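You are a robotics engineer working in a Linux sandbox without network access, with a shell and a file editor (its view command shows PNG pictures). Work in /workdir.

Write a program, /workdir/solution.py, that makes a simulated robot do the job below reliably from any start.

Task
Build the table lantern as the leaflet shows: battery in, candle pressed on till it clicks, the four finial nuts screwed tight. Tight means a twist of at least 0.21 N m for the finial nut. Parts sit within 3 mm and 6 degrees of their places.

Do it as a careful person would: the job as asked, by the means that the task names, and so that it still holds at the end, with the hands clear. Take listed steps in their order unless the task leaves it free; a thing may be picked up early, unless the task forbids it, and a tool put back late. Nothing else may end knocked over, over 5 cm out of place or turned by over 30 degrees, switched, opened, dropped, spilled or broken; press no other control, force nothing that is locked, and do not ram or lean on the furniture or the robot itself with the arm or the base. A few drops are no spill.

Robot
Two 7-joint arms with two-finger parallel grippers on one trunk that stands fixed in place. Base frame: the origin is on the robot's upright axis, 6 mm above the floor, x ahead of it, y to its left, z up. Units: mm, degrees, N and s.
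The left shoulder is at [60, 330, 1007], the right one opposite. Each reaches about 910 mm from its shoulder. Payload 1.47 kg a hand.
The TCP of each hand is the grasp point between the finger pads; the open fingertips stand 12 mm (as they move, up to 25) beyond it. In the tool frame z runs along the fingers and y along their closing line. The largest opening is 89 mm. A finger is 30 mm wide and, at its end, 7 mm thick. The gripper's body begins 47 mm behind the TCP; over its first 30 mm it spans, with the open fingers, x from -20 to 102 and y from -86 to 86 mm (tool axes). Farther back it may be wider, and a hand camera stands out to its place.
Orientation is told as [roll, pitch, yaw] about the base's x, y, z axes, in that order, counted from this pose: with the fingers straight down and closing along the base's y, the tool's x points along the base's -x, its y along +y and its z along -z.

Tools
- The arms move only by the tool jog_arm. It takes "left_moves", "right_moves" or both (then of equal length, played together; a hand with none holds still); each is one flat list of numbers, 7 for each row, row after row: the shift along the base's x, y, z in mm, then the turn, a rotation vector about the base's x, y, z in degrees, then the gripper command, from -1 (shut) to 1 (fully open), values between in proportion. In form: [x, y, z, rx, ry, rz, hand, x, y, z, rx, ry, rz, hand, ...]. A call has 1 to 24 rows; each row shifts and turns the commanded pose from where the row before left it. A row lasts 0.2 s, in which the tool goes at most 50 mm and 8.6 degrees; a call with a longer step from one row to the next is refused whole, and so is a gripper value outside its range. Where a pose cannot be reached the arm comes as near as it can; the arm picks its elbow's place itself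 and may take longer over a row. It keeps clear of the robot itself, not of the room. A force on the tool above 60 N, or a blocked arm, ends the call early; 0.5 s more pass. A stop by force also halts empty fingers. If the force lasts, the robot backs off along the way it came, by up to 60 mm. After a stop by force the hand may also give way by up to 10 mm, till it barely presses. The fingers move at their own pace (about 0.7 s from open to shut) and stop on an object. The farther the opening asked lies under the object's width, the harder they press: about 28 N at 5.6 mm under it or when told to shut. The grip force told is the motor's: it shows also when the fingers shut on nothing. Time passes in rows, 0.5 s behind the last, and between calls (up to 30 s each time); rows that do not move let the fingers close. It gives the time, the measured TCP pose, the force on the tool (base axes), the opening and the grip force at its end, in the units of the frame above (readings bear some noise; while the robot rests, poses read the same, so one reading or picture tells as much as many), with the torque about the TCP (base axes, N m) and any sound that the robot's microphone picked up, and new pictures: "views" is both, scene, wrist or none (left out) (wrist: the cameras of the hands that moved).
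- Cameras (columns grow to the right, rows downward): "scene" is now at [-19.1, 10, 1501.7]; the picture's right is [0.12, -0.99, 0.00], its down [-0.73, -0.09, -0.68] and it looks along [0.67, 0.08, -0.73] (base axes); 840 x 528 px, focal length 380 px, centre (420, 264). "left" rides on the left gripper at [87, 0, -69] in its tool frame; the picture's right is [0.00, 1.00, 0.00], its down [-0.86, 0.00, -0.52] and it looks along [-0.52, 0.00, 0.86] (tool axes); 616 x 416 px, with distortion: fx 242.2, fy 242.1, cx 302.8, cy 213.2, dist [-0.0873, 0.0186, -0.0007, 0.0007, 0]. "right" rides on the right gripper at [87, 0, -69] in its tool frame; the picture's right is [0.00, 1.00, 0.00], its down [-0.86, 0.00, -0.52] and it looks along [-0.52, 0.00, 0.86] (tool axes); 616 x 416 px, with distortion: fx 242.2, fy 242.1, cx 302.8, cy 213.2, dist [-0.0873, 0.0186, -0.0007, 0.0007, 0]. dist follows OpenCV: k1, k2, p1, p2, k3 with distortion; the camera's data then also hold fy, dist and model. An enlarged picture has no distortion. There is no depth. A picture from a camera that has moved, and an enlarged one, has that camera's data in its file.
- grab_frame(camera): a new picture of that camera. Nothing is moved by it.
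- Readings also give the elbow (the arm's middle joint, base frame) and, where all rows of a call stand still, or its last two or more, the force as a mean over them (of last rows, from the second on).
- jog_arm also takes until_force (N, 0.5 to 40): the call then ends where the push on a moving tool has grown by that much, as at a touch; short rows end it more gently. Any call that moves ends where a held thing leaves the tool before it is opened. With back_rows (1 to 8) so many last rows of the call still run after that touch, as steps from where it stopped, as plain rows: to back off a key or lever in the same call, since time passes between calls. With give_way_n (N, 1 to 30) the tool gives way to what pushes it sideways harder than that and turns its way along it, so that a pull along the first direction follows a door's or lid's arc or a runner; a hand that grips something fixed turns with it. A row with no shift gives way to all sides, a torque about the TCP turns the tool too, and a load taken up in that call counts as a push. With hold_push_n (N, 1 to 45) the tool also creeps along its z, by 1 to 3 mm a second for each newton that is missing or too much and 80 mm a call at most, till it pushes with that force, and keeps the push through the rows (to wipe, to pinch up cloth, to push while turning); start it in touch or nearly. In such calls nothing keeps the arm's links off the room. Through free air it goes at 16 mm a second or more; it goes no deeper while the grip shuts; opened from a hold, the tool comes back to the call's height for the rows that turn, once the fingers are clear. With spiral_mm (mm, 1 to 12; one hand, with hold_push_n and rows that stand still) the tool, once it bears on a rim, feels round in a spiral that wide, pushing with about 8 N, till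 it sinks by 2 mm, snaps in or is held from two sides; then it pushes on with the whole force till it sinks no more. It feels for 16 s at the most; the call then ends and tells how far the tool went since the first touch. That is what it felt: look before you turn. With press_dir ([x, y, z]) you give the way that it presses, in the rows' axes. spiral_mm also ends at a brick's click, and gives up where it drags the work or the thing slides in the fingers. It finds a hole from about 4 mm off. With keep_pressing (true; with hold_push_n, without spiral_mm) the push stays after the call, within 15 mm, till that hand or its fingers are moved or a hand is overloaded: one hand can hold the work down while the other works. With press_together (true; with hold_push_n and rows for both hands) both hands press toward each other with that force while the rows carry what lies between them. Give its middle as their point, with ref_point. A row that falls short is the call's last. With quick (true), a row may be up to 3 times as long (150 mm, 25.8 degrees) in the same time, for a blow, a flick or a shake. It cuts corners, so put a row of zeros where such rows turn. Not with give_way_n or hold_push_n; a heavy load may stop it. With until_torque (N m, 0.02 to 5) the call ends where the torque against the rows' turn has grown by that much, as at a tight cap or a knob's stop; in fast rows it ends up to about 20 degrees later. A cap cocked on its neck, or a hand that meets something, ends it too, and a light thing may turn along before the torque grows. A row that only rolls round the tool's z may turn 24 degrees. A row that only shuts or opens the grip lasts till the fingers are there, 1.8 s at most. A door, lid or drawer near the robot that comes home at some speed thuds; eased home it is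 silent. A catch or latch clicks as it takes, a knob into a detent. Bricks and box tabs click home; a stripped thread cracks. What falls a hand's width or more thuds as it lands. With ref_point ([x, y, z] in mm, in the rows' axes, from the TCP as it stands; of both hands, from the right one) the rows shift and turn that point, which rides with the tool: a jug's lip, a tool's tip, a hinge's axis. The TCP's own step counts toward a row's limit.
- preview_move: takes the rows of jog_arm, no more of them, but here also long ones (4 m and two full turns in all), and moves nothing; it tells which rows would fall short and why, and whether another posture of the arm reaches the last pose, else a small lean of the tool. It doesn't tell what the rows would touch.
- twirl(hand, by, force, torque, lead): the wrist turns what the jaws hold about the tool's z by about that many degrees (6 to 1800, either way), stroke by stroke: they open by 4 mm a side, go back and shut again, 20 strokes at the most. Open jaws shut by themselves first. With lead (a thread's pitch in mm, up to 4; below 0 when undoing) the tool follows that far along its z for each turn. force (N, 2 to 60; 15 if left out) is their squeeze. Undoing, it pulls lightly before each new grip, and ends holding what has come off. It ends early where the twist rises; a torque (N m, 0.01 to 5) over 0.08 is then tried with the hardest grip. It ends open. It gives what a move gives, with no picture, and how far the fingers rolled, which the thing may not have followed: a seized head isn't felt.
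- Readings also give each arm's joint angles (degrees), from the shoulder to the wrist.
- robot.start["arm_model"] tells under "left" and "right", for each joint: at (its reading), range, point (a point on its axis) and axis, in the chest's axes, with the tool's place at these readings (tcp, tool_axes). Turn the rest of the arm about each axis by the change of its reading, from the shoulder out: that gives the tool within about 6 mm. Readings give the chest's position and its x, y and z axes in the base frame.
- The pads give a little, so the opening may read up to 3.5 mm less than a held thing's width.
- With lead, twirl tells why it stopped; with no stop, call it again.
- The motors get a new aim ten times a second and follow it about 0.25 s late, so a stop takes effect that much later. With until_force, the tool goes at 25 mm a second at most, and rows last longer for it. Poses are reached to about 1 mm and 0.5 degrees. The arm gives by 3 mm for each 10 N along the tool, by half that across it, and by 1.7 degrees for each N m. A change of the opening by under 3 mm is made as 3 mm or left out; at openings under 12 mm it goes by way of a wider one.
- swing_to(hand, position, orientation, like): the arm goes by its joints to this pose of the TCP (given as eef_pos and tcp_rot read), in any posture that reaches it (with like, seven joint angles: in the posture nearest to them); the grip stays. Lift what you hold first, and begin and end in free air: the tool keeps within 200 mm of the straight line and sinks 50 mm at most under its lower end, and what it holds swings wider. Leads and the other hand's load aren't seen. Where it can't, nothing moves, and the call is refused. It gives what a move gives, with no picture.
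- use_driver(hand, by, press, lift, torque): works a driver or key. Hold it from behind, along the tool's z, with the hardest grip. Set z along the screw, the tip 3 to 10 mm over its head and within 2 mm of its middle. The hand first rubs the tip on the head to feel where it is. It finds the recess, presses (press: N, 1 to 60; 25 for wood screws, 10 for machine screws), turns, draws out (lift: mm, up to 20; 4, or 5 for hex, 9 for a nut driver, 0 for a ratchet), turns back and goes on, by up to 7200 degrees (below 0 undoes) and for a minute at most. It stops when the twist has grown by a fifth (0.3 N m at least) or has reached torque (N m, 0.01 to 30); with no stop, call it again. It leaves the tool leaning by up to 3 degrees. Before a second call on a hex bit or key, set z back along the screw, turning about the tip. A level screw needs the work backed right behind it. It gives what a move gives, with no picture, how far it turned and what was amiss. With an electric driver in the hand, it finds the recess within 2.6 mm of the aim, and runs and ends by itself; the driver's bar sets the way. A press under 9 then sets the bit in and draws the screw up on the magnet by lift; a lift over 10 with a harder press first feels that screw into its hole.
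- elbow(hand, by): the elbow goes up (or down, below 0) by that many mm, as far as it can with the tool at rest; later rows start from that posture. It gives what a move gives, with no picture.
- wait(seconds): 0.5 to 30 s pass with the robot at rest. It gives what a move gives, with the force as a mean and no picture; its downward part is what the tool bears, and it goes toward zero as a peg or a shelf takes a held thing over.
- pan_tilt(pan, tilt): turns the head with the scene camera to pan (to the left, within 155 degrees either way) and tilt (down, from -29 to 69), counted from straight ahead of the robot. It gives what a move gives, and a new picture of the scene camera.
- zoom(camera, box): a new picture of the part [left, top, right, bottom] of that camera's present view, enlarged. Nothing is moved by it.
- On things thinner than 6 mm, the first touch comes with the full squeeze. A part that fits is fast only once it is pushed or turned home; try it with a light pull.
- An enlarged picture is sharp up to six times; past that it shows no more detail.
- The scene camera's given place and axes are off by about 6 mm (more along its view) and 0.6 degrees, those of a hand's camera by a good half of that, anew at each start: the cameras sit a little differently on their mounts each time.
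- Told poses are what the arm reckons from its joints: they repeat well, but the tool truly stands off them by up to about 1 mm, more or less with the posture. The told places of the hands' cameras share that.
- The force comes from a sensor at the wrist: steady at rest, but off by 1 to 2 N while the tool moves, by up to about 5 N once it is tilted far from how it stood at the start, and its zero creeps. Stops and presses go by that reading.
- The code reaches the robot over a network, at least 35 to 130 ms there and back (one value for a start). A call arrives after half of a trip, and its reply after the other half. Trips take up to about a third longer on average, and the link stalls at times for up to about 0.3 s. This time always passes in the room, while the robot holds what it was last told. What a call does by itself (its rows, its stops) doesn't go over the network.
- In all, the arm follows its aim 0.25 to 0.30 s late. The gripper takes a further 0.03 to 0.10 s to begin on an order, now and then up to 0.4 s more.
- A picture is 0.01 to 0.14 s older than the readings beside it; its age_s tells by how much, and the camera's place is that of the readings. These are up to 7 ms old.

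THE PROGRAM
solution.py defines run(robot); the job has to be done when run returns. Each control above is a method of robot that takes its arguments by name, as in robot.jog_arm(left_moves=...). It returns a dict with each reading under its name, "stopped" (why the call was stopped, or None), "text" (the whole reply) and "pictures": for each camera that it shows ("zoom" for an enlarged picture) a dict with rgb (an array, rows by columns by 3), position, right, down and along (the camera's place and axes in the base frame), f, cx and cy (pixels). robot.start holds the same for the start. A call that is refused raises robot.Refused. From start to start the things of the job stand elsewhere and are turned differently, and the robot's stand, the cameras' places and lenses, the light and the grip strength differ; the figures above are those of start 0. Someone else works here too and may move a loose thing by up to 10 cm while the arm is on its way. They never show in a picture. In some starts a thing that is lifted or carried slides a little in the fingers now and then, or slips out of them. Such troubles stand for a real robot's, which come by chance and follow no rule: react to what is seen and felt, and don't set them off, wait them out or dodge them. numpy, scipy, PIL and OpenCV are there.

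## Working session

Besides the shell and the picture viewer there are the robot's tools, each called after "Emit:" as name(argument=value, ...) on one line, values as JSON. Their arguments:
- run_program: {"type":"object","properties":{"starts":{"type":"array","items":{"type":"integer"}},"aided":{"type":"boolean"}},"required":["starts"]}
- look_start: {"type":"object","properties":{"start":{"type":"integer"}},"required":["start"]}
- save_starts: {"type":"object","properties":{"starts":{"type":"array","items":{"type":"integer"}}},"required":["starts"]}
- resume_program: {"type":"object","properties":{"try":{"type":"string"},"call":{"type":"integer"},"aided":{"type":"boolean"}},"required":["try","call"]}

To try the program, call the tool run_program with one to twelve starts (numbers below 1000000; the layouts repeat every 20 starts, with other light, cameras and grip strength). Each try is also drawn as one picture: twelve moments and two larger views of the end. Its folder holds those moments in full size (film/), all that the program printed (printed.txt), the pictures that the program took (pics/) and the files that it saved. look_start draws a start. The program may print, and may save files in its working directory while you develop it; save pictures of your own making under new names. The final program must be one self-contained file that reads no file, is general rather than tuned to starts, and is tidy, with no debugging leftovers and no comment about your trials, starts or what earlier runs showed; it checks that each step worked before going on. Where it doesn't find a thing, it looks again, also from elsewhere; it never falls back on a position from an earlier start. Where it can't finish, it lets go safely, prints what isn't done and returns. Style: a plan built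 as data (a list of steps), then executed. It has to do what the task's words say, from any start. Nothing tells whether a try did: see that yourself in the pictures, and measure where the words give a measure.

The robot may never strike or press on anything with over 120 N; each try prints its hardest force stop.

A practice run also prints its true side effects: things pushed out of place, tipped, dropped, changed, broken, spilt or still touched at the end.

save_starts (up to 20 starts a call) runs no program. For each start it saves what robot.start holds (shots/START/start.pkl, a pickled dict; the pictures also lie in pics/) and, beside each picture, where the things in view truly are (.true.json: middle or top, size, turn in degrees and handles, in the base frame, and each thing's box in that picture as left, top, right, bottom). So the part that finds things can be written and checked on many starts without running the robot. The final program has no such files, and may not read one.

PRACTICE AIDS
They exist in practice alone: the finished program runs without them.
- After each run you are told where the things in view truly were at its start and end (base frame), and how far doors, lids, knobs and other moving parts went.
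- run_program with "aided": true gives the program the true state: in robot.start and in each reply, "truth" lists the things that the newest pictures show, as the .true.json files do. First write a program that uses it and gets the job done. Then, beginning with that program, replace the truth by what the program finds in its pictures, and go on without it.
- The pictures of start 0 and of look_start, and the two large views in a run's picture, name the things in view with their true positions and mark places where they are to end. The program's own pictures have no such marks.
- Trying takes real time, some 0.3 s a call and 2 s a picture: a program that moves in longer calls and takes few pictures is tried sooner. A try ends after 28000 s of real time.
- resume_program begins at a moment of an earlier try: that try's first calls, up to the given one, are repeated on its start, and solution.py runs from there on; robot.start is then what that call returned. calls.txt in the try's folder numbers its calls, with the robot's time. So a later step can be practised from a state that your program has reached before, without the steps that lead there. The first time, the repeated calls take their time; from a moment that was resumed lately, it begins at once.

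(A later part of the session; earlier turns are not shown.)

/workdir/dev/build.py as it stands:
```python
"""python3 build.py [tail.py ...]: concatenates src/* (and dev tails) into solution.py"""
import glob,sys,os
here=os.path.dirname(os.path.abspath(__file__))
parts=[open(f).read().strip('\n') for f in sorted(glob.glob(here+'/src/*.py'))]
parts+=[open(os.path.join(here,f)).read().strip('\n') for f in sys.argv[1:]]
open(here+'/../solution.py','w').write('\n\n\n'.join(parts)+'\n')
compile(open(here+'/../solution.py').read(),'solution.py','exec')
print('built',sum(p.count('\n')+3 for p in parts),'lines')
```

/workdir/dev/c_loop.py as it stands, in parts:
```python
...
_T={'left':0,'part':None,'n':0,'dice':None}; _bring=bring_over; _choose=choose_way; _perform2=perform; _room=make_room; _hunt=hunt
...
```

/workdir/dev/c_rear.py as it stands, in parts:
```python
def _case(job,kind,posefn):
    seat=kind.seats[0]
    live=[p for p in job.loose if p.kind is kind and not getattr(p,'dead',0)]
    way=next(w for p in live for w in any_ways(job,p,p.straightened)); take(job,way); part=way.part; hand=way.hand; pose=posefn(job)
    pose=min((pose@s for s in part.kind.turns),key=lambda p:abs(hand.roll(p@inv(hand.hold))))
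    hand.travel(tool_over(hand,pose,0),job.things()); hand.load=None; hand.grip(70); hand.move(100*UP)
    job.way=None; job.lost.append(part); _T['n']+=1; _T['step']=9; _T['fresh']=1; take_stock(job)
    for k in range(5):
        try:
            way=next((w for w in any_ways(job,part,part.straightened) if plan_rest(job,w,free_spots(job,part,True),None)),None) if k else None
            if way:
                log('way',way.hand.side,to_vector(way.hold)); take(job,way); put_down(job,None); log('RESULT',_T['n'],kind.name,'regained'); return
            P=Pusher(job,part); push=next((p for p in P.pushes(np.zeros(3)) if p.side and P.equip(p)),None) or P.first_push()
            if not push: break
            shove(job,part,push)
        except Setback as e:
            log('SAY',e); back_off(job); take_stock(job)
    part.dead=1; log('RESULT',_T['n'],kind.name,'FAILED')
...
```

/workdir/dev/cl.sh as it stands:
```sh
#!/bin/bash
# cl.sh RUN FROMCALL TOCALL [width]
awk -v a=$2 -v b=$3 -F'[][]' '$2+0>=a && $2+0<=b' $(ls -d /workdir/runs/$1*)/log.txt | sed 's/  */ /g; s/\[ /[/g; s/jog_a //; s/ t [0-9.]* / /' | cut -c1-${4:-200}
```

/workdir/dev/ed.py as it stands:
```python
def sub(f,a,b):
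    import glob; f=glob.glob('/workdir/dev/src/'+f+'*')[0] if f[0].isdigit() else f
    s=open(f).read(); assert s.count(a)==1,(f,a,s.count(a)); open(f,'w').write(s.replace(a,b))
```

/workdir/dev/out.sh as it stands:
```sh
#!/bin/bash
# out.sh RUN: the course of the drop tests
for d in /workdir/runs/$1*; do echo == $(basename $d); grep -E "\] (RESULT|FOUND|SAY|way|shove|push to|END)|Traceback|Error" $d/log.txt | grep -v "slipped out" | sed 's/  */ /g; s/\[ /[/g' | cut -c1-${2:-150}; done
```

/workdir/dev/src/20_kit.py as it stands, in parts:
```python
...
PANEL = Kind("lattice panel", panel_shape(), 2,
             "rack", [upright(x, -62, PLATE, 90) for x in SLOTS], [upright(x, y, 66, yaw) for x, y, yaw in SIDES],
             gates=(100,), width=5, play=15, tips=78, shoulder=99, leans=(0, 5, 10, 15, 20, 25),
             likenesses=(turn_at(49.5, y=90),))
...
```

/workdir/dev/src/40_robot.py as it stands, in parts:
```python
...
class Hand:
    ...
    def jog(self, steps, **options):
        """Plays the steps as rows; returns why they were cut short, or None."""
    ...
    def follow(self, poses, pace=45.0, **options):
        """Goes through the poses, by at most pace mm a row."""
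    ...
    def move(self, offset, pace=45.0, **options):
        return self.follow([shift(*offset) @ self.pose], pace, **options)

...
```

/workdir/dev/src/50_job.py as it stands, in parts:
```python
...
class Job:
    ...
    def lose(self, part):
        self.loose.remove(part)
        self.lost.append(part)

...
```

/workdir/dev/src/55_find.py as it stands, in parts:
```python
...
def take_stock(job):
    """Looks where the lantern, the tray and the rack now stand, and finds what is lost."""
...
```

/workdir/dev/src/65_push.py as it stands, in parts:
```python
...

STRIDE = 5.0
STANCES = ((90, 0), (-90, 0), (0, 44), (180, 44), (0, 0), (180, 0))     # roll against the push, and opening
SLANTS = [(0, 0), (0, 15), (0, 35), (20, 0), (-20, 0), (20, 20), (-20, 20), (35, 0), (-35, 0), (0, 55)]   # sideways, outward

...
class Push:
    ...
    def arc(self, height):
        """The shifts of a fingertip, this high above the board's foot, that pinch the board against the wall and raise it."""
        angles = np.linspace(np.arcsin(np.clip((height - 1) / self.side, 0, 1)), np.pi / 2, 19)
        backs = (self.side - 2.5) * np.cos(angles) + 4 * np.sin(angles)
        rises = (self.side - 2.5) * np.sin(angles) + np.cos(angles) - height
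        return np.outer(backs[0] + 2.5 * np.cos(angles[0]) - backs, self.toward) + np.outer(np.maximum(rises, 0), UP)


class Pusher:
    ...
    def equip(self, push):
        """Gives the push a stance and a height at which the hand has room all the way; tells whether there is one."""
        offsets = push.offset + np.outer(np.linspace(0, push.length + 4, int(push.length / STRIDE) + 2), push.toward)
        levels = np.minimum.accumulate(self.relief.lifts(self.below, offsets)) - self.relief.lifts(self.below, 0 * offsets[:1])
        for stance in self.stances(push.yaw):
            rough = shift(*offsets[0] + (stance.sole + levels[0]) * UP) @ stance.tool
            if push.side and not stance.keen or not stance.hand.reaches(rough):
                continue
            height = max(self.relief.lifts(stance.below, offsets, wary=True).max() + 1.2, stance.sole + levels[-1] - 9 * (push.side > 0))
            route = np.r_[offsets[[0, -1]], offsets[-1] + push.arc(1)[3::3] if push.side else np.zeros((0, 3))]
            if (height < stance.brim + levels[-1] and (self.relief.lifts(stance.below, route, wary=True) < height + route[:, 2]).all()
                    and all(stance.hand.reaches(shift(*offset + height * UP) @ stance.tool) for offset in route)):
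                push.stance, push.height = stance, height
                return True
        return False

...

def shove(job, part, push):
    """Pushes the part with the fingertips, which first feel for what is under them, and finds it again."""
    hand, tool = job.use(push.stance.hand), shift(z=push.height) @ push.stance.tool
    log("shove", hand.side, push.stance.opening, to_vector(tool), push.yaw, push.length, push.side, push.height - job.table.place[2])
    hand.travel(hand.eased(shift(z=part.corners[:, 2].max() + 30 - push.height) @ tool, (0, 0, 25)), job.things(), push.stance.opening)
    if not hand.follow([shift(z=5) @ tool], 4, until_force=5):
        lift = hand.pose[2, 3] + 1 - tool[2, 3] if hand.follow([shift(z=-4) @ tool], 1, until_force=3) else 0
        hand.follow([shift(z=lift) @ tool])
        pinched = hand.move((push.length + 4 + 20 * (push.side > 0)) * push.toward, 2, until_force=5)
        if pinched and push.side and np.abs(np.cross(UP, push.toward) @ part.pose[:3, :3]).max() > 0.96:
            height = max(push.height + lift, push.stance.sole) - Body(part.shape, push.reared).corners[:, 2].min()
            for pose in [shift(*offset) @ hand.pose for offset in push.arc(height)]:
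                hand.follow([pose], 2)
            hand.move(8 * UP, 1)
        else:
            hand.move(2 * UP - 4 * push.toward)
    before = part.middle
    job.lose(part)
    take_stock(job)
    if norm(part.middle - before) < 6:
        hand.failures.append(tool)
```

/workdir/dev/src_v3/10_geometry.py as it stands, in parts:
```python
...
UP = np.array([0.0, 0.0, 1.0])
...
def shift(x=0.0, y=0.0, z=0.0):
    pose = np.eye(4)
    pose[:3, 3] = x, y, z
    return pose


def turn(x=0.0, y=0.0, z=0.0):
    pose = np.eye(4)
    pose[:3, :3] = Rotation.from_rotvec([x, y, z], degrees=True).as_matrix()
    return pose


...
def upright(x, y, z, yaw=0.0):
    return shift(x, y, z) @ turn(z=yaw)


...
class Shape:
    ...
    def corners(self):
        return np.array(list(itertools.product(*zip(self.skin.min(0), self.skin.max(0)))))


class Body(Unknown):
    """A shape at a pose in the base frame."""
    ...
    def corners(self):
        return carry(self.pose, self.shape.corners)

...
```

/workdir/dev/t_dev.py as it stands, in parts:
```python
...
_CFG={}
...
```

```bash
cd /workdir/dev; ./out.sh 046 140 | head -70
```

```text
== 046_start4
[148] SAY The lantern is built.
[195] FOUND 1 skirt board [614.2 -155.3 16.5] up [-0. -0.98 0.21] TRUTH miss [0.2 -0.3 -3.2] yaw -95.0 tilt 68
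[195] push to [2.54 29.89 0. ] 80 3 0.0
[195] shove right 0 [609.14 -214.41 782.68 121.6 111.71 -21.44] 85.14513740952957 30 0.0 13.045185838054067
[238] FOUND 1 skirt board [616.5 -126.1 19.6] up [0. -0.92 0.38] TRUTH miss [0.5 -0.1 -0.1] yaw -95.0 tilt 68
[238] push to [1.27 14.95 0. ] 65 1 0.0
[238] shove right 0 [610.98 -191.4 779.01 132.56 121.77 0. ] 85.14513740952957 15 0.0 13.378459140796394
[277] FOUND 1 skirt board [617.6 -112. 19.7] up [0. -0.92 0.38] TRUTH miss [0.6 -0. -0. ] yaw -95.0 tilt 68
[277] push to [1.27 14.95 0. ] 65 1 0.0
[277] shove right 0 [612.25 -174.89 787.13 179.84 -7.62 0. ] 85.14513740952957 15 0.0 21.502419425127187
[319] FOUND 1 skirt board [618.1 -104.4 19.6] up [-0. 0.92 0.38] TRUTH miss [0.1 -0.4 -0.1] yaw -95.0 tilt 68
[319] RESULT 1 skirt board FAILED
[367] FOUND 2 skirt board [747.5 -75.6 2.5] up [0. -1. 0.] TRUTH miss [0.5 0.4 -0.2] yaw 3.0 tilt 90
[367] shove right 0 [754.44 -45.88 770.14 177.68 -7.53 23.39] 265.1451374095296 16.44425315134123 36.0 1.1999902259084365
[424] FOUND 2 skirt board [746.6 -90.4 2.5] up [0. 1. 0.] TRUTH miss [0.6 0.6 -0.2] yaw -6.0 tilt 90
[424] shove right 0 [753.49 -61.79 770.14 177.65 -7.76 23.39] 265.000093543182 1.9973009832992759 36.0 1.1999902259084365
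[481] FOUND 2 skirt board [745.9 -94. 2.5] up [-0. -1. 0.] TRUTH miss [-0.1 -0. -0.2] yaw -5.0 tilt 90
[481] shove right 0 [743.63 -55.63 767.81 -113.9 125. -16.46] 264.6792286256274 0.35074936952966596 36.0 1.1999902259084365
[542] FOUND 2 skirt board [745.1 -102.8 2.5] up [-0. -1. 0.] TRUTH miss [0.1 0.2 -0.2] yaw -5.0 tilt 90
[542] shove right 0 [752.05 -74.27 770.14 177.62 -7.97 23.38] 264.8614219882226 0.15226799387694712 36.0 1.1999902259084365
[602] FOUND 2 skirt board [743.6 -107.1 2.5] up [-0. 1. -0.] TRUTH miss [-0.4 -0.1 -0.2] yaw -6.0 tilt 90
[602] shove right 0 [741.56 -68.7 767.81 -113.53 125.38 -16.51] 264.32034129618864 0.7668076075672445 36.0 1.1999902259084365
[659] FOUND 2 skirt board [741.9 -108.7 2.5] up [-0. 1. -0.] TRUTH miss [-0.1 0.3 -0.2] yaw -6.0 tilt 90
[659] RESULT 2 skirt board FAILED
[704] FOUND 3 lattice panel [738.6 -61.7 5.7] up [0. -1. 0.06] TRUTH miss [0.6 -0.7 -1. ] yaw 177.0 tilt 87
[704] shove right 0 [750.37 5.04 770.14 177.38 -9.75 23.35] 263.70877049585454 19.35089876218167 99.0 1.1999902259084365
[761] FOUND 3 lattice panel [744.6 -98.3 14.4] up [-0. 0.97 0.24] TRUTH miss [0.6 -0.3 -0.3] yaw 168.0 tilt 104
[761] shove right 0 [756.3 -31.91 770.14 177.38 -9.75 23.35] 263.70877049585454 0 99.0 1.1999902259084365
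[799] FOUND 3 lattice panel [744.3 -109.5 16. ] up [0. -0.96 0.27] TRUTH miss [0.3 -0.5 -0.7] yaw 170.0 tilt 106
[799] shove right 0 [755.92 -43.75 770.14 177.38 -9.75 23.35] 263.70877049585454 0 99.0 1.1999902259084365
[837] FOUND 3 lattice panel [743.6 -120.8 18.2] up [0. -0.95 0.32] TRUTH miss [-0.4 0.2 -0.5] yaw 170.0 tilt 109
[837] shove right 0 [745.3 -52.35 767.81 -112.89 126.02 -16.59] 263.70877049585454 0 99.0 1.1999902259084365
[1023] SAY the lattice panel is nowhere to be found
[1027] END t 1721.4 cpu 451 real 1698
== 046_start5
[165] SAY The lantern is built.
[215] FOUND 1 skirt board [632.1 -148.7 19.6] up [0. -0.92 0.39] TRUTH miss [0.1 0.3 -1. ] yaw 86.0 tilt 66
[215] shove right 0 [597.16 -146.25 790.04 131.71 122.68 0. ] -4.066448617996544 1.3579711694637808 36.0 21.349837196507337
[277] FOUND 1 skirt board [633.7 -148. 20.3] up [-0. 0.9 0.44] TRUTH miss [0.7 0. -1.4] yaw 85.0 tilt 63
[277] shove right 0 [598.99 -145.27 789.92 122.21 -132.15 -0. ] -4.474435632807628 5.259640367650164 36.0 21.223860634007337
[334] FOUND 1 skirt board [636. -148.1 19.5] up [0. -0.92 0.39] TRUTH miss [-0. -0.1 -1.1] yaw 85.0 tilt 66
[334] shove right 44 [598.52 -145.19 788.94 179.86 -7.03 0. ] -4.474435632807628 3.229768959756612 36.0 21.223860634007337
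[403] FOUND 1 skirt board [656.9 -147.5 28. ] up [-0. 0. 1.] TRUTH miss [-0.1 -0.5 -1.6] yaw 85.0 tilt 0
[403] push to [-14.84 -2.21 0. ] 65 1 0.0
[403] shove right 0 [696.17 -137.89 813.97 -112.67 -130.71 -43.36] 188.47993204431447 15 0.0 41.22831329728001
[454] FOUND 1 skirt board [656.9 -147.4 28. ] up [-0. 0. 1.] TRUTH miss [-0.1 -0.4 -1.6] yaw 85.0 tilt 0
[454] push to [-14.84 -2.21 0. ] 65 1 0.0
[454] shove right 0 [697.22 -145.19 813.97 -130.71 112.67 -43.36] 188.47993204431447 15 0.0 41.22831329728001
[496] FOUND 1 skirt board [656.9 -147.2 28. ] up [-0. 0. 1.] TRUTH miss [-0.1 -0.2 -1.6] yaw 85.0 tilt 0
[496] RESULT 1 skirt board FAILED
[540] FOUND 2 skirt board [775.1 -54.4 2.5] up [-0. 1. -0.] TRUTH miss [0.1 0.6 -1.1] yaw -171.0 tilt 90
[540] shove right 0 [771.74 -20.04 773.94 -102.69 111.7 -1.61] 265.1840611341648 34.45405492516575 36.0 1.1999958879135875
[597] FOUND 2 skirt board [771.6 -82.8 2.5] up [0. 1. 0.] TRUTH miss [-0.4 0.2 -1.1] yaw 174.0 tilt 90
[597] shove right 0 [778.67 -54.32 773.2 177.55 -8.49 23.38] 264.52514741427234 0.4770338003034311 36.0 1.1999958879135875
[654] FOUND 2 skirt board [771.7 -86. 2.5] up [0. 1. 0.] TRUTH miss [-0.3 -0. -1.1] yaw 174.0 tilt 90
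[654] shove right 0 [769.86 -47.6 770.88 -113.17 125.75 -16.55] 263.973262333256 0.7906490586281905 36.0 1.1999958879135875
[711] FOUND 2 skirt board [769.9 -87.6 2.5] up [-0. -1. 0.] TRUTH miss [-0.1 0.4 -1.1] yaw 176.0 tilt 90
[711] shove right 0 [768.37 -48.81 770.88 125.36 112.12 14.76] 263.61970184132224 4.198035008514012 36.0 1.1999958879135875
[769] FOUND 2 skirt board [768.6 -94.8 2.5] up [-0. 1. -0.] TRUTH miss [-0.4 0.2 -1.1] yaw 173.0 tilt 90
[769] shove right 0 [776.39 -66.54 773.2 177.25 -10.71 23.34] 263.08737674388226 0.6187437917205045 36.0 1.1999958879135875
[826] FOUND 2 skirt board [767.6 -98.6 2.5] up [-0. 1. -0.] TRUTH miss [-0.4 0.4 -1.1] yaw 173.0 tilt 90
[826] RESULT 2 skirt board FAILED
[873] FOUND 3 lattice panel [772.7 -46.8 5.4] up [-0. 1. 0.05] TRUTH miss [0.7 0.2 -1.3] yaw 178.0 tilt 87
[873] shove right 0 [784.38 14.56 773.94 -158.29 10.12 -30.01] 262.68153122678706 25.19633240531202 99.0 1.1999958879135875
[933] FOUND 3 lattice panel [777.9 -58. 5.8] up [-0. -1. 0.06] TRUTH miss [-0.1 0. -1.8] yaw 170.0 tilt 86
[933] shove right 0 [789.52 2.81 773.94 -158.29 10.12 -30.01] 262.68153122678706 13.007483203972825 99.0 1.1999958879135875
[990] FOUND 3 lattice panel [775. -72.3 4.1] up [-0. -1. -0.03] TRUTH miss [-1. -6.3 -3.6] yaw 171.0 tilt 86
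[990] shove right 0 [787.91 -12.24 773.94 -158.35 11.98 -30.35] 261.3444315019442 4.320244846251342 99.0 1.1999958879135875
[1047] FOUND 3 lattice panel [779.5 -75.5 6.3] up [-0.01 -1. 0.07] TRUTH miss [0.5 0.5 -1.3] yaw 167.0 tilt 86
```

```bash
cd /workdir/dev; ./cl.sh 046_start4 427 452 150; echo; ./cl.sh 046_start4 486 512 150 | cut -c1-130
```

```text
[427] . r 9 [13.3 16.1 -239.7] [754.4, -61.9, 805.3] [0.1, 14.8, 175.0] F [0.0, -0.4, -0.8] w 0.0 
[428] . r 8 [-0.9 0.1 -30.2] {'until_force': 5} [753.1, -62.1, 773.5] [0.1, 14.8, 175.0] F [-0.2, -0.3, -0.7] w 0.0 
[429] . r 8 [0.4 0.3 -7.4] {'until_force': 3} [753.1, -62.1, 769.5] [0.1, 15.3, 175.0] F [-0.4, -0.4, -0.3] w 0.0 STOP 8 (right hand): on the row's li
[430] . r 1 [0.4 0.3 1. ] [753.1, -62.2, 770.7] [0.1, 14.8, 175.0] F [-0.1, -0.2, -0.8] w 0.0 
[431] . r 13 [-2.3 -25.9 0. ] {'until_force': 5} [752.7, -68.3, 771.2] [-0.3, 14.9, 175.0] F [-0.2, 0.1, -0.8] w 0.0 STOP 7 (right hand): on the row's
[432] . r 2 [-0.2 -2.5 0. ] [752.5, -69.0, 770.8] [-0.5, 14.9, 175.1] F [0.2, 2.4, -0.9] w 0.0 
[433] . r 2 [-0. -1.6 3.2] [752.6, -69.4, 774.6] [-0.3, 15.0, 174.7] F [0.9, 3.9, -0.4] w 0.0 
[434] . r 2 [-0.1 -1.3 2.3] [752.2, -73.7, 775.2] [0.1, 14.8, 175.1] F [-0.2, -0.4, -0.9] w 0.0 
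[435] . r 3 [0.3 2.7 4.5] [752.8, -70.7, 780.5] [-0.4, 14.8, 174.9] F [0.0, -0.2, -1.1] w 0.0 
[436] . r 2 [-0.4 -0.9 1.9] [752.6, -71.6, 782.7] [-0.4, 14.8, 175.0] F [-0.2, -0.1, -0.9] w 0.0 
[437] . r 2 [-0.3 -0.8 2.3] [752.7, -72.5, 784.3] [-0.4, 14.8, 175.0] F [-0.2, -0.2, -0.8] w 0.0 
[438] . r 2 [-0.5 -1. 3.3] [751.7, -73.7, 787.7] [0.1, 15.3, 175.1] F [-0.1, -0.6, -1.2] w 0.0 
[439] . r 2 [0.4 -1. 2.2] [752.7, -73.9, 790.3] [-0.4, 14.8, 175.0] F [-0.2, -0.2, -0.9] w 0.0 
[440] . r 2 [-0.7 -2.4 1.9] [751.6, -77.0, 791.7] [-0.4, 14.8, 175.0] F [-0.2, -0.1, -0.8] w 0.0 
[441] . r 2 [0.3 -1. 2.5] [752.0, -78.0, 793.7] [-0.4, 14.8, 175.0] F [-0.3, 0.0, -1.0] w 0.0 
[442] . r 2 [-0.3 -1.9 2.4] [752.0, -79.3, 796.6] [-0.4, 14.8, 175.0] F [-0.1, -0.1, -0.9] w 0.0 
[443] . r 2 [-0.5 -2.7 1.2] [751.2, -82.7, 798.3] [-0.4, 15.3, 174.9] F [-0.3, -0.1, -0.9] w 0.0 
[444] . r 1 [0.1 -1.5 0.9] [751.1, -83.6, 799.3] [0.1, 14.8, 175.1] F [-0.2, -0.3, -0.9] w 0.0 
[445] . r 2 [-0. -3. 1.2] [750.8, -86.1, 800.1] [-0.4, 14.8, 175.0] F [-0.1, -0.2, -0.8] w 0.0 
[446] . r 2 [0.1 -3.1 1.4] [751.6, -89.9, 802.1] [-0.4, 14.8, 175.0] F [-0.2, 0.1, -0.8] w 0.0 
[447] . r 2 [-1. -1.9 0.2] [750.1, -92.3, 801.1] [-0.4, 15.3, 175.0] F [-0.4, -0.3, -0.8] w 0.0 
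[448] . r 2 [0.3 -2.3 1.7] [750.2, -94.2, 803.6] [-0.4, 14.7, 175.0] F [-0.1, -0.1, -0.8] w 0.0 
[449] . r 2 [-0. -3.2 -0.5] [750.1, -97.2, 803.5] [0.2, 14.8, 175.2] F [-0.3, -0.2, -0.8] w 0.0 
[450] . r 2 [-0.2 -3. -0.4] [750.2, -100.0, 803.4] [-0.4, 15.3, 175.0] F [0.0, -0.2, -0.8] w 0.0 
[451] . r 8 [0. 0. 8.] [750.1, -100.0, 810.8] [-0.4, 15.3, 175.0] F [-0.2, -0.1, -0.8] w 0.0 
[452] . r 22 [-340.1 -330. 286.4] [410.4, -430.5, 1097.6] [0.1, -33.2, 69.4] F [-0.9, -0.2, -0.1] w 0.0 

[486] . r 9 [-0.2 -0.2 -8.5] {'until_force': 3} [743.5, -55.8, 766.6] [-14.8, -0.2, 84.4] F [-0.1, -0.4, -0.3] w 0.0 STOP 9 (right
[487] . r 1 [0.1 0.2 1. ] [743.4, -55.9, 768.1] [-15.4, 0.2, 84.9] F [0.1, -0.3, -0.8] w 0.0 
[488] . r 13 [-2.3 -24.2 0. ] {'until_force': 5} [742.0, -66.8, 768.3] [-15.4, -0.1, 85.1] F [0.0, 1.1, -0.8] w 0.0 STOP 10 (right
[489] . r 2 [-0.2 -2.5 0. ] [742.0, -66.9, 768.0] [-15.5, -0.3, 85.2] F [0.3, 2.8, -0.7] w 0.0 
[490] . r 2 [-0.2 -2.2 3.2] [742.1, -69.8, 770.9] [-15.1, 0.1, 84.8] F [0.7, 3.0, -0.5] w 0.0 
[491] . r 2 [-0.3 0.7 3.2] [742.0, -70.1, 774.6] [-15.6, -0.1, 84.9] F [0.3, 1.8, -0.2] w 0.0 
[492] . r 2 [-0.2 0.7 2.3] [741.4, -70.4, 776.6] [-15.5, 0.0, 85.3] F [-0.2, -0.3, -0.7] w 0.0 
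[493] . r 2 [0.3 0.5 3.1] [741.5, -69.4, 778.7] [-15.0, 0.1, 84.8] F [-0.2, -0.1, -0.5] w 0.0 
[494] . r 2 [0.1 -1.3 3.7] [741.8, -71.1, 783.0] [-15.4, -0.5, 85.3] F [-0.1, -0.1, -0.8] w 0.0 
[495] . r 2 [-0.3 -0.7 1.9] [742.1, -71.7, 784.6] [-15.5, 0.0, 85.3] F [-0.2, -0.2, -0.7] w 0.0 
[496] . r 2 [-0.7 -1.3 2.7] [741.3, -73.2, 788.0] [-15.5, 0.0, 84.8] F [0.0, -0.1, -0.8] w 0.0 
[497] . r 2 [-0. -1.3 1.6] [741.1, -74.4, 788.9] [-15.5, 0.1, 85.3] F [-0.1, -0.1, -0.7] w 0.0 
[498] . r 2 [0. -1.8 2.8] [741.4, -75.9, 792.3] [-15.1, -0.2, 85.1] F [-0.3, 0.0, -0.7] w 0.0 
[499] . r 2 [-0.5 -2.3 1.3] [741.2, -78.6, 793.6] [-15.2, -0.2, 85.1] F [-0.2, -0.2, -0.8] w 0.0 
[500] . r 2 [-0.5 -1.7 1.7] [740.6, -80.2, 795.3] [-15.7, -0.2, 85.1] F [-0.1, -0.2, -0.8] w 0.0 
[501] . r 2 [-0.1 -2.3 1.5] [740.6, -82.5, 797.6] [-15.7, -0.2, 85.1] F [-0.2, -0.1, -0.7] w 0.0 
[502] . r 2 [-0.3 -2.4 0.5] [740.5, -84.8, 797.3] [-15.2, -0.2, 85.1] F [-0.2, -0.2, -0.7] w 0.0 
[503] . r 2 [-0.4 -2.7 1.8] [740.2, -87.7, 800.0] [-15.3, 0.3, 85.1] F [-0.2, -0.1, -0.7] w 0.0 
[504] . r 2 [-0.4 -2.5 -0.1] [739.1, -89.8, 799.7] [-15.2, -0.2, 85.2] F [-0.2, -0.1, -0.8] w 0.0 
[505] . r 2 [0.5 -3.1 0.8] [740.3, -93.3, 799.7] [-15.7, -0.2, 85.1] F [-0.1, -0.1, -0.9] w 0.0 
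[506] . r 2 [-1. -2.5 1.1] [738.3, -95.6, 801.2] [-15.4, -0.2, 84.9] F [-0.2, -0.2, -0.7] w 0.0 
[507] . r 2 [0.7 -3.1 -0.4] [739.8, -98.9, 800.3] [-15.4, -0.1, 84.9] F [-0.3, -0.3, -0.8] w 0.0 
[508] . r 8 [0. 0. 8.] [739.7, -99.1, 809.3] [-15.5, -0.2, 84.9] F [-0.1, -0.1, -0.8] w 0.0 
[509] . r 17 [-329.7 -330.9 287.9] [409.6, -429.2, 1097.3] [-0.2, -32.8, 70.3] F [-1.1, -0.2, -0.2] w 0.0 
[510] . swing r 1 [0. 0. 0.] [410.1, -429.8, 1096.6] [0.1, -32.8, 70.2] F [-0.8, 0.1, -0.2] w 0.0 
[511] . r 1 [0. 0. 0.] [410.0, -430.1, 1096.8] [0.1, -32.8, 69.9] F [-0.8, 0.1, -0.3] w 88.8 
```

```bash
cd /workdir/dev; ./cl.sh 046_start4 707 732 130; echo; ./cl.sh 046_start5 338 362 130
```

```text
[707] . r 10 [18.1 51.5 -233.1] [750.8, 5.7, 812.1] [0.2, 15.2, 173.5] F [-0.2, 0.2, -0.7] w 0.0 
[708] . r 10 [-0.4 -0.7 -37. ] {'until_force': 5} [750.6, 4.6, 773.2] [-0.2, 15.1, 173.9] F [-0.2, -0.2, -0.6] w 0.0 
[709] . r 8 [-0.2 0.4 -7.1] {'until_force': 3} [750.8, 5.5, 769.3] [0.3, 14.6, 173.5] F [0.0, -0.4, -0.1] w 0.0 STOP 8 (right hand
[710] . r 1 [-0.4 -0.5 1. ] [749.7, 4.4, 770.4] [-0.2, 15.0, 173.9] F [-0.2, -0.2, -0.6] w 0.0 
[711] . r 22 [-4.8 -43.1 0. ] {'until_force': 5} [747.4, -21.0, 770.6] [-0.6, 15.2, 173.9] F [0.4, 0.7, -0.9] w 0.0 STOP 16 (right
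[712] . r 2 [-0.3 -2.5 0. ] [747.1, -21.4, 770.9] [-0.3, 15.4, 174.1] F [1.8, 3.2, -0.9] w 0.0 
[713] . r 5 [0. -2.1 8.1] [747.9, -22.4, 779.3] [-0.8, 15.1, 173.6] F [2.7, 4.9, -0.8] w 0.0 
[714] . r 5 [-0.9 -1.9 8. ] [747.6, -23.7, 789.4] [-1.0, 15.4, 173.8] F [3.3, 5.8, 0.1] w 0.0 
[715] . r 4 [-0.7 -2.1 6.1] [746.4, -25.0, 794.9] [-0.6, 15.3, 174.1] F [3.4, 6.5, 0.6] w 0.0 
[716] . r 5 [0.2 -3. 8.5] [746.2, -27.7, 804.7] [-0.7, 15.4, 174.0] F [3.6, 6.3, 1.0] w 0.0 
[717] . r 4 [0.1 -3.2 6.5] [746.6, -30.7, 812.0] [-0.6, 15.0, 173.8] F [4.1, 6.6, 1.9] w 0.0 
[718] . r 4 [-0.7 -3.8 6.6] [745.7, -33.7, 819.4] [-0.6, 15.0, 173.8] F [4.1, 6.9, 2.5] w 0.0 
[719] . r 4 [-0.2 -5. 6.2] [746.0, -37.6, 827.7] [-0.5, 15.8, 174.0] F [5.0, 8.1, 4.4] w 0.0 
[720] . r 4 [-1.1 -5.9 4.5] [745.9, -42.3, 834.6] [-1.2, 15.7, 173.7] F [6.1, 9.7, 6.3] w 0.0 
[721] . r 4 [-1.6 -6.6 3.7] [744.8, -47.1, 841.3] [-0.9, 15.2, 174.0] F [7.4, 11.1, 8.8] w 0.0 
[722] . r 5 [-1.1 -7.7 2.6] [745.0, -53.2, 847.3] [-0.9, 15.3, 173.8] F [9.1, 12.3, 12.0] w 0.0 
[723] . r 5 [-2. -8.1 1.6] [744.3, -60.1, 853.5] [-0.6, 15.4, 173.6] F [10.6, 13.1, 15.4] w 0.0 
[724] . r 5 [-2.1 -8. -0.1] [743.3, -66.0, 858.3] [-0.6, 15.9, 174.0] F [11.1, 14.0, 20.1] w 0.0 
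[725] . r 5 [-1.9 -9.4 -1.1] [742.4, -74.0, 863.8] [-1.3, 15.5, 173.6] F [-0.4, 0.7, 0.2] w 0.0 stops so far: 1 | STOP 5 (right ha
[726] . r 5 [-1.8 -8.9 -3.5] [742.0, -79.3, 866.5] [-1.3, 15.5, 174.0] F [-0.1, 3.9, 6.4] w 0.0 stops so far: 1
[727] . r 7 [-2.3 -11.5 -3.8] [740.8, -88.1, 870.8] [-0.7, 15.8, 174.1] F [1.7, 5.7, 13.5] w 0.0 stops so far: 1
[728] . r 7 [-2. -10.8 -6.3] [740.3, -95.6, 873.3] [-0.8, 15.5, 173.9] F [0.2, 7.1, 22.0] w 0.0 stops so far: 1
[729] . r 8 [-2.4 -11.5 -7.8] [737.2, -110.6, 866.3] [0.0, 15.8, 173.8] F [-4.6, 2.6, 25.7] w 0.0 stops so far: 1
[730] . r 3 [-0.2 -4.8 -0.6] [737.4, -116.2, 866.5] [-0.1, 14.8, 173.7] F [-5.6, 1.2, 27.1] w 0.0 stops so far: 1
[731] . r 8 [0. 0. 8.] [737.7, -119.6, 866.9] [0.1, 14.5, 173.8] F [-1.4, 0.0, 18.5] w 0.0 stops so far: 1
[732] . r 20 [-327.7 -310.4 230.3] [405.5, -431.9, 1078.8] [-0.3, -34.2, 70.0] F [-0.8, 0.3, -0.7] w 0.0 stops so far: 1

[338] . r 9 [0.3 0.3 -32.3] {'until_force': 5} [598.6, -145.7, 794.0] [0.2, 0.0, 175.7] F [0.7, -0.4, -0.3] w 44.4 
[339] . r 10 [-0.1 0.5 -9.1] {'until_force': 3} [599.0, -145.1, 791.6] [-0.3, 0.0, 175.7] F [0.5, -0.6, 0.5] w 44.4 STOP 7 (right 
[340] . r 1 [-0.5 -0.1 1. ] [597.7, -145.3, 792.6] [0.2, 0.0, 175.7] F [0.3, -0.7, 0.0] w 44.4 
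[341] . r 14 [27.1 -2.1 0. ] {'until_force': 5} [606.1, -145.8, 792.2] [0.2, 0.0, 175.6] F [-0.4, -0.3, 0.2] w 44.4 STOP 7 (right 
[342] . r 2 [2.3 -0.2 0. ] [606.4, -145.7, 792.1] [0.3, -0.2, 175.6] F [-3.8, -1.0, 1.1] w 44.4 
[343] . r 2 [2.7 -0.3 1. ] [609.1, -145.4, 793.2] [0.2, -0.3, 175.5] F [-5.0, 0.3, 1.7] w 44.4 
[344] . r 2 [0.8 -0.7 1.8] [609.8, -145.7, 795.5] [0.2, 0.5, 175.5] F [-4.4, 0.8, 1.7] w 44.4 
[345] . r 1 [1. -0.5 1.3] [610.9, -146.7, 797.6] [0.3, -0.1, 175.4] F [-3.9, 0.4, 1.9] w 44.4 
[346] . r 1 [1. 0.4 1. ] [614.3, -148.2, 797.7] [-0.2, 0.4, 175.8] F [0.5, -0.2, -0.4] w 44.4 
[347] . r 2 [-1.2 1.9 2.5] [612.6, -145.5, 800.2] [0.3, -0.1, 175.8] F [-0.5, -0.2, 0.7] w 44.4 
[348] . r 2 [1.8 -0.9 1.6] [615.0, -147.1, 801.7] [0.3, -0.1, 175.2] F [0.5, -0.3, 0.0] w 44.4 
[349] . r 1 [0.8 0.5 1.5] [615.2, -145.8, 803.0] [0.3, -0.1, 175.7] F [0.5, -0.5, -0.1] w 44.4 
[350] . r 2 [2.1 -0.9 1.6] [617.1, -147.4, 805.2] [0.3, 0.0, 175.7] F [0.7, -0.1, -0.5] w 44.4 
[351] . r 1 [1.8 0.6 0.6] [619.4, -146.1, 805.4] [-0.2, -0.1, 175.7] F [0.4, -0.4, -0.2] w 44.4 
[352] . r 2 [1.2 -0.8 1.5] [620.1, -147.0, 806.5] [0.3, -0.1, 175.7] F [0.5, -0.3, -0.1] w 44.4 
[353] . r 2 [2.3 -0.1 1.3] [622.7, -146.7, 809.0] [0.2, 0.4, 175.8] F [0.4, -0.3, -0.1] w 44.4 
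[354] . r 1 [1.6 -0.5 -0.3] [624.3, -147.1, 808.1] [0.3, -0.1, 175.2] F [0.5, -0.7, -0.4] w 44.4 
[355] . r 2 [2. -0.3 1.3] [626.6, -147.1, 809.2] [0.3, -0.1, 175.7] F [0.6, -0.5, 0.0] w 44.4 
[356] . r 1 [1.7 -0.4 0.8] [627.9, -148.3, 810.0] [0.3, -0.1, 175.7] F [0.5, -0.3, -0.3] w 44.4 
[357] . r 2 [2.4 0.6 0.4] [630.4, -147.4, 810.7] [-0.2, -0.1, 175.7] F [0.4, -0.5, -0.1] w 44.4 
[358] . r 2 [2.1 -0.5 -0. ] [632.3, -148.2, 810.5] [0.2, 0.4, 175.2] F [0.8, -0.4, 0.1] w 44.4 
[359] . r 2 [2.3 0.2 0.3] [634.9, -147.3, 810.7] [0.3, -0.1, 175.8] F [0.6, -0.2, 0.0] w 44.4 
[360] . r 2 [1.9 -0.9 0.1] [636.4, -148.9, 810.8] [0.3, -0.1, 175.7] F [0.5, -0.4, 0.2] w 44.4 
[361] . r 8 [0. 0. 8.] [636.3, -148.7, 819.2] [0.3, -0.1, 175.7] F [0.3, -0.6, -0.3] w 44.4 
[362] . r 18 [-226.3 -281.2 277.8] [409.7, -429.2, 1096.9] [0.1, -32.9, 69.6] F [0.3, -0.5, -0.3] w 44.4 
```

```bash
cd /workdir/dev; python3 - <<'E'
from ed import sub
sub('65','''        """The shifts of a fingertip, this high above the board's foot, that pinch the board against the wall and raise it."""
        angles = np.linspace(np.arcsin(np.clip((height - 1) / self.side, 0, 1)), np.pi / 2, 19)
        backs = (self.side - 2.5) * np.cos(angles) + 4 * np.sin(angles)
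        rises = (self.side - 2.5) * np.sin(angles) + np.cos(angles) - height
        return np.outer(backs[0] + 2.5 * np.cos(angles[0]) - backs, self.toward) + np.outer(np.maximum(rises, 0), UP)
''','''        """The way of the board's free edge from this height up, as seen from the foot of the wall."""
        angles = np.linspace(np.arcsin(np.clip((height - 1) / self.side, 0, 1)), np.pi / 2, 19)
        backs, rises = self.side * np.cos(angles) + 4 * np.sin(angles), self.side * np.sin(angles) + np.cos(angles)
        return np.outer(rises, UP) - np.outer(backs, self.toward)
''')
sub('65','''offsets[-1] + push.arc(1)[3::3] if''','''offsets[-1] + push.arc(1)[3::3] - push.arc(1)[0] if''')
sub('65','''            height = max(push.height + lift, push.stance.sole) - Body(part.shape, push.reared).corners[:, 2].min()
            for pose in [shift(*offset) @ hand.pose for offset in push.arc(height)]:
                hand.follow([pose], 2)
            hand.move(8 * UP, 1)
''','''            rear_up(hand, push.arc(max(push.height + lift, push.stance.sole) - Body(part.shape, push.reared).corners[:, 2].min()))
''')
sub('65','''        hand.follow([shift(z=lift) @ tool])
''','''        hand.follow([shift(z=lift) @ tool])
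        hand.tare = hand.force
''')
sub('65','''def shove(''','''def rear_up(hand, arc):
    """Raises a board along the arc, keeping it pinched between the fingertip and the foot of the wall."""
    for here, there in zip(arc, arc[1:]):
        strut = here / norm(here)
        excess = np.clip((hand.force - hand.tare) @ strut - PINCH, -3, 3)
        hand.jog([np.r_[there - here + 0.35 * excess * strut, 0, 0, 0] / 2] * 2)
    hand.move(12 * UP, 1)


def shove(''')
sub('65','''STRIDE = 5.0
''','''STRIDE = 5.0
PINCH = 6.0         # N
''')
E
cat >> c_rear.py <<'E'
def _again(state,*cases):
    def go(job):
        part=job.loose[-1]; job.lose(part); take_stock(job); _T['n']=9; _T['step']=9; _work(job,part)
        for c in cases: _case(job,*c)
    _CFG.update(state=state,first=3,until=3,post=go,drops={'x':1})
E
python3 - <<'E'
from ed import sub
sub('c_rear.py',"take_stock(job)\n    for k in range(5):","take_stock(job); _work(job,part)\ndef _work(job,part):\n    kind=part.kind\n    for k in range(3):")
E
cat > c.py <<'E'
R=lambda j:j.stores["rack"].pose
_again('/workdir/runs/046_start4/state_32.pkl',(PANEL,lambda j:R(j)@upright(55,235,8,5)@turn(x=30)))
E
python3 build.py t_dev.py c_loop.py c_rear.py c.py
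```

```text
built 2504 lines
```

Emit:
resume_program(try="046_start4", call=367, aided=true)

```text
start 4: the program ran to its end; ended at 1116 s after 392 calls; force stops 0; side effects: none; picture: runs/047_start4/film.png
truly, at the start (base frame, mm): lantern base middle [761.0, 54.0, 836.0], turned -77.0 degrees; lantern battery middle [776.0, 360.0, 763.0], turned -85.0 degrees; grooved post middle [625.0, 302.0, 822.0], turned -85.0 degrees; skirt board middle [592.0, -154.0, 770.0], turned -95.0 degrees; lattice panel middle [581.0, -278.0, 802.0], turned -95.0 degrees; grooved post middle [631.0, 237.0, 822.0], turned -85.0 degrees; skirt board middle [642.0, -159.0, 770.0], turned -95.0 degrees; lattice panel middle [631.0, -282.0, 802.0], turned -95.0 degrees; grooved post middle [561.0, 296.0, 822.0], turned -85.0 degrees; skirt board middle [692.0, -163.0, 770.0], turned -95.0 degrees; lattice panel middle [681.0, -286.0, 802.0], turned -95.0 degrees; grooved post middle [566.0, 231.0, 822.0], turned -85.0 degrees; skirt board middle [741.0, -167.0, 770.0], turned -95.0 degrees; lattice panel middle [731.0, -291.0, 802.0], turned -95.0 degrees; top frame middle [596.0, 408.0, 765.0], turned -85.0 degrees; lantern roof middle [743.0, 445.0, 774.0], turned -85.0 degrees
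truly, at the end (base frame, mm): lantern base middle [584.0, 23.0, 836.0], turned -88.0 degrees; lantern battery middle [776.0, 360.0, 763.0], turned -85.0 degrees; grooved post middle [625.0, 302.0, 822.0], turned -85.0 degrees; skirt board middle [615.0, -109.0, 761.0], turned -95.0 degrees; lattice panel middle [754.0, -93.0, 769.0], turned 177.0 degrees; grooved post middle [631.0, 237.0, 822.0], turned -85.0 degrees; skirt board middle [744.0, -91.0, 744.0], turned -4.0 degrees; lattice panel middle [627.0, -288.0, 802.0], turned -95.0 degrees; grooved post middle [561.0, 296.0, 822.0], turned -85.0 degrees; skirt board middle [688.0, -169.0, 770.0], turned -95.0 degrees; lattice panel middle [678.0, -291.0, 802.0], turned -95.0 degrees; grooved post middle [566.0, 231.0, 822.0], turned -85.0 degrees; skirt board middle [737.0, -175.0, 770.0], turned -95.0 degrees; lattice panel middle [727.0, -300.0, 802.0], turned -94.0 degrees; top frame middle [596.0, 408.0, 765.0], turned -85.0 degrees; lantern roof middle [743.0, 445.0, 774.0], turned -85.0 degrees
```

```bash
cd /workdir/dev; ./out.sh 047 140 | head -30
```

```text
== 047_start4
[367] SAY The lantern is built.
[396] FOUND 0 skirt board [747.8 -70.4 4.6] up [-0. 0.99 0.11] TRUTH miss [0.8 0.6 1.9] yaw 5.0 tilt 90
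[396] shove right 0 [755.33 -33.75 770.14 177.68 -7.53 23.39] 265.1451374095296 23.02972745514962 36.0 1.1999902259084365
[452] FOUND 9 skirt board [745.3 -89.1 2.5] up [-0. 1. -0.] TRUTH miss [0.3 -0.1 -0.2] yaw -5.0 tilt 90
[452] shove right 0 [752.07 -60.52 770.14 177.7 -7.35 23.39] 265.2653550434004 0.8292130120619561 36.0 1.1999902259084365
[508] FOUND 9 skirt board [745. -90.2 2.5] up [0. 1. -0.] TRUTH miss [-0. -0.2 -0.2] yaw -5.0 tilt 90
[508] shove right 0 [742.28 -51.89 767.81 -114.51 124.38 -16.38] 265.2653550434004 0 36.0 1.1999902259084365
[564] FOUND 9 skirt board [744.2 -91.2 2.5] up [0. -1. 0.] TRUTH miss [0.2 -0.2 -0.2] yaw -5.0 tilt 90
[564] RESULT 9 skirt board FAILED
[609] FOUND 10 lattice panel [736. -38.9 5.5] up [-0. 1. 0.06] TRUTH miss [-0. 0.1 -0.2] yaw 179.0 tilt 87
[609] shove right 0 [735.94 31.69 767.81 -114.51 124.38 -16.38] 265.2653550434004 21.128548524859838 99.0 1.1999902259084365
[665] FOUND 10 lattice panel [734.6 -57.8 9.4] up [0. -1. 0.07] TRUTH miss [0.6 0.2 2.8] yaw 176.0 tilt 86
[665] shove right 0 [744.54 8.83 770.14 177.7 -7.35 23.39] 265.2653550434004 0.19560709933045928 99.0 1.1999902259084365
[721] FOUND 10 lattice panel [754.3 -93.2 28.8] up [0.04 -0.86 0.5 ] TRUTH miss [0.3 -0.2 1.1] yaw 177.0 tilt 120
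[721] shove right 0 [764.73 -19.75 770.14 177.7 -7.35 23.39] 265.2653550434004 0 99.0 1.1999902259084365
[759] FOUND 10 lattice panel [753.9 -93.5 27.1] up [-0. 0.86 0.5 ] TRUTH miss [-0.1 -0.5 -0.6] yaw 177.0 tilt 120
[759] RESULT 10 lattice panel FAILED
[759] END t 1115.7 cpu 130 real 581
```

```bash
cd /workdir/dev; f() { ./cl.sh 047 $1 $2 150 | sed -E 's/\] \[[^]]*\] F/] F/; s/ w .*//; s/\{.*\}//' ; }; f 457 472; echo; f 514 526; echo; f 615 635; echo; f 671 692
```

```text
[457] . r 9 [0.7 1.2 -8.5]  [752.5, -61.1, 769.3] F [-0.3, -0.5, 0.0]
[458] . r 1 [-0.4 0.6 1. ] [752.2, -60.9, 770.2] F [-0.3, -0.2, -0.9]
[459] . r 13 [-2. -24.7 0. ]  [751.0, -66.2, 771.3] F [0.3, 1.4, -0.9]
[460] . r 2 [-0.1 -0.9 3.1] [750.9, -66.9, 773.3] F [-0.1, -0.3, -0.6]
[461] . r 2 [-0.1 -1.1 2.9] [751.0, -67.9, 776.1] F [-0.4, -0.3, -0.8]
[462] . r 2 [-0.1 -1.4 2.8] [751.0, -69.1, 779.4] F [0.0, -0.3, -0.8]
[463] . r 2 [-0.1 -1.6 2.6] [750.7, -70.1, 781.6] F [-0.1, -0.2, -0.8]
[464] . r 2 [-0.2 -1.9 2.5] [750.3, -72.6, 784.0] F [-0.3, -0.2, -0.7]
[465] . r 2 [-0.2 -2.1 2.3] [750.3, -74.8, 786.4] F [-0.2, -0.1, -0.7]
[466] . r 2 [-0.2 -2.3 2. ] [749.9, -77.0, 788.5] F [-0.1, -0.2, -0.9]
[467] . r 2 [-0.2 -2.5 1.8] [749.8, -79.1, 790.4] F [-0.3, 0.0, -0.9]
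[468] . r 2 [-0.2 -2.7 1.6] [750.0, -81.4, 791.4] F [-0.1, -0.2, -0.8]
[469] . r 2 [-0.2 -2.8 1.3] [750.0, -84.8, 792.7] F [-0.2, -0.2, -1.0]
[470] . r 2 [-0.2 -3. 1. ] [749.9, -87.8, 793.7] F [-0.1, 0.0, -0.6]
[471] . r 2 [-0.3 -3.1 0.8] [749.5, -90.1, 794.7] F [-0.1, 0.0, -0.6]
[472] . r 2 [-0.3 -3.2 0.5] [749.0, -93.5, 795.1] F [-0.4, -0.1, -0.9]

[514] . r 1 [0.5 -0.1 1. ] [741.6, -51.8, 766.8] F [-0.2, -0.1, -0.6]
[515] . r 12 [-2. -23.9 0. ]  [741.2, -57.1, 766.4] F [-0.2, 0.7, -0.7]
[516] . r 2 [-0.1 -0.9 3.1] [741.0, -56.9, 769.5] F [0.4, 2.5, -0.9]
[517] . r 2 [-0.1 -1.1 3. ] [741.5, -60.5, 772.5] F [0.0, 0.1, -0.7]
[518] . r 2 [-0.1 -1.4 2.8] [741.3, -60.9, 775.6] F [-0.1, 0.0, -0.5]
[519] . r 2 [-0.1 -1.6 2.7] [741.2, -62.4, 777.6] F [-0.2, 0.0, -0.6]
[520] . r 2 [-0.2 -1.9 2.5] [741.3, -64.2, 780.8] F [-0.2, 0.0, -0.6]
[521] . r 2 [-0.2 -2.1 2.3] [740.7, -66.7, 782.7] F [0.0, -0.1, -0.9]
[522] . r 2 [-0.2 -2.3 2.1] [740.6, -68.7, 784.9] F [-0.1, -0.1, -0.8]
[523] . r 2 [-0.2 -2.5 1.8] [740.3, -71.0, 786.8] F [-0.1, -0.1, -0.7]
[524] . r 2 [-0.2 -2.7 1.6] [739.9, -73.1, 787.6] F [0.0, 0.1, -0.6]
[525] . r 2 [-0.2 -2.8 1.3] [740.1, -76.0, 789.3] F [0.0, 0.1, -0.8]
[526] . r 2 [-0.2 -3. 1.1] [740.0, -79.7, 790.2] F [-0.2, 0.0, -0.6]

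[615] . r 1 [-0.3 0.3 1. ] [735.9, 31.4, 767.5] F [-0.3, 0.0, -0.7]
[616] . r 23 [-3.7 -45. 0. ]  [733.2, 6.6, 767.7] F [0.1, 0.6, -0.7]
[617] . r 2 [-0.1 -1.1 8.6] [733.2, 5.5, 775.8] F [-0.4, 0.1, -0.9]
[618] . r 2 [-0.2 -1.8 8.4] [732.4, 4.3, 784.1] F [-0.4, 0.1, -0.9]
[619] . r 2 [-0.2 -2.6 8.2] [732.7, 0.8, 792.5] F [-0.1, 0.0, -0.5]
[620] . r 2 [-0.3 -3.3 7.9] [733.0, -2.3, 800.3] F [-0.2, -0.1, -0.6]
[621] . r 2 [-0.3 -4. 7.6] [732.5, -6.0, 808.2] F [-0.1, -0.2, -0.3]
[622] . r 2 [-0.4 -4.6 7.2] [731.8, -10.2, 815.5] F [-0.6, 0.0, -0.7]
[623] . r 2 [-0.4 -5.2 6.7] [731.1, -15.9, 822.3] F [-0.3, -0.1, -0.7]
[624] . r 2 [-0.5 -5.8 6.2] [731.2, -21.8, 828.9] F [-0.2, -0.1, -0.4]
[625] . r 2 [-0.5 -6.4 5.6] [730.1, -28.2, 833.6] F [-0.2, -0.2, -0.9]
[626] . r 2 [-0.6 -6.9 5. ] [729.4, -34.8, 839.1] F [-0.1, -0.1, -0.5]
[627] . r 2 [-0.6 -7.3 4.4] [729.3, -41.8, 843.6] F [-0.3, -0.1, -0.7]
[628] . r 2 [-0.6 -7.7 3.7] [728.5, -49.9, 847.2] F [-0.1, 0.0, -0.8]
[629] . r 2 [-0.7 -8. 3. ] [728.3, -57.8, 850.8] F [-0.3, -0.2, -0.7]
[630] . r 2 [-0.7 -8.3 2.3] [727.0, -65.9, 852.5] F [-0.3, 0.0, -0.7]
[631] . r 2 [-0.7 -8.5 1.5] [726.5, -74.2, 854.5] F [-0.2, 0.0, -0.8]
[632] . r 2 [-0.7 -8.6 0.8] [725.6, -82.8, 855.0] F [-0.2, -0.1, -0.9]
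[633] . r 2 [-0.7 -8.7 0. ] [724.3, -91.7, 854.7] F [-0.3, -0.1, -0.6]
[634] . r 2 [-0.7 -8.7 -0.8] [724.3, -100.9, 854.3] F [-0.2, -0.1, -0.4]
[635] . r 12 [0. 0. 12.] [724.2, -100.7, 865.9] F [-0.3, 0.0, -0.8]

[671] . r 1 [-0.3 -0.6 1. ] [743.7, 8.4, 770.3] F [-0.4, 0.1, -0.6]
[672] . r 13 [-2. -24.1 0. ]  [743.2, -3.5, 770.8] F [0.5, 1.2, -0.7]
[673] . r 2 [-0.1 -1.1 8.6] [742.4, -3.7, 779.2] F [1.3, 3.4, -0.7]
[674] . r 2 [-0.1 -1.7 8.5] [743.1, -4.5, 787.5] F [1.4, 3.2, -0.3]
[675] . r 2 [-0.2 -2.5 8.2] [742.5, -5.8, 797.1] F [1.7, 4.0, 0.2]
[676] . r 2 [-0.2 -2.9 8. ] [742.8, -8.6, 805.5] F [2.3, 4.5, 0.8]
[677] . r 2 [-0.3 -3.4 7.8] [742.6, -11.8, 814.2] F [2.2, 4.8, 1.1]
[678] . r 2 [-0.3 -3.9 7.5] [742.0, -15.5, 821.7] F [2.1, 4.2, 1.4]
[679] . r 2 [-0.4 -4.7 7. ] [742.0, -19.5, 830.4] F [1.7, 4.8, 2.1]
[680] . r 2 [-0.4 -5.1 6.7] [741.8, -24.2, 837.3] F [2.1, 5.4, 3.2]
[681] . r 2 [-0.4 -5.4 6.5] [741.2, -29.5, 844.0] F [1.8, 5.0, 3.8]
[682] . r 2 [-0.5 -5.9 5.9] [740.9, -35.9, 850.6] F [1.5, 4.5, 4.3]
[683] . r 2 [-0.5 -6.5 5.4] [740.4, -42.8, 856.5] F [0.3, 4.3, 4.8]
[684] . r 2 [-0.6 -6.9 4.8] [739.8, -49.9, 861.5] F [1.0, 3.7, 5.1]
[685] . r 2 [-0.6 -7.3 4.1] [739.3, -57.4, 865.9] F [0.5, 3.7, 6.1]
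[686] . r 2 [-0.6 -7.6 3.7] [738.3, -65.7, 870.0] F [0.1, 3.0, 5.8]
[687] . r 2 [-0.7 -8. 2.8] [737.7, -73.5, 872.8] F [-0.9, 2.6, 7.0]
[688] . r 2 [-0.7 -8.1 2.4] [736.4, -85.0, 867.9] F [-0.3, -0.2, -0.5]
[689] . r 2 [-0.7 -8.7 0. ] [735.8, -93.2, 867.1] F [-0.3, 0.0, -0.4]
[690] . r 2 [-0.7 -8.7 -0.8] [734.4, -102.0, 867.6] F [-0.6, -0.1, 1.2]
[691] . r 12 [0. 0. 12.] [734.4, -102.4, 879.1] F [-0.1, -0.1, -0.8]
[692] . r 20 [-324.4 -327.6 218.1] [409.3, -429.3, 1097.5] F [-0.9, 0.0, -0.6]
```

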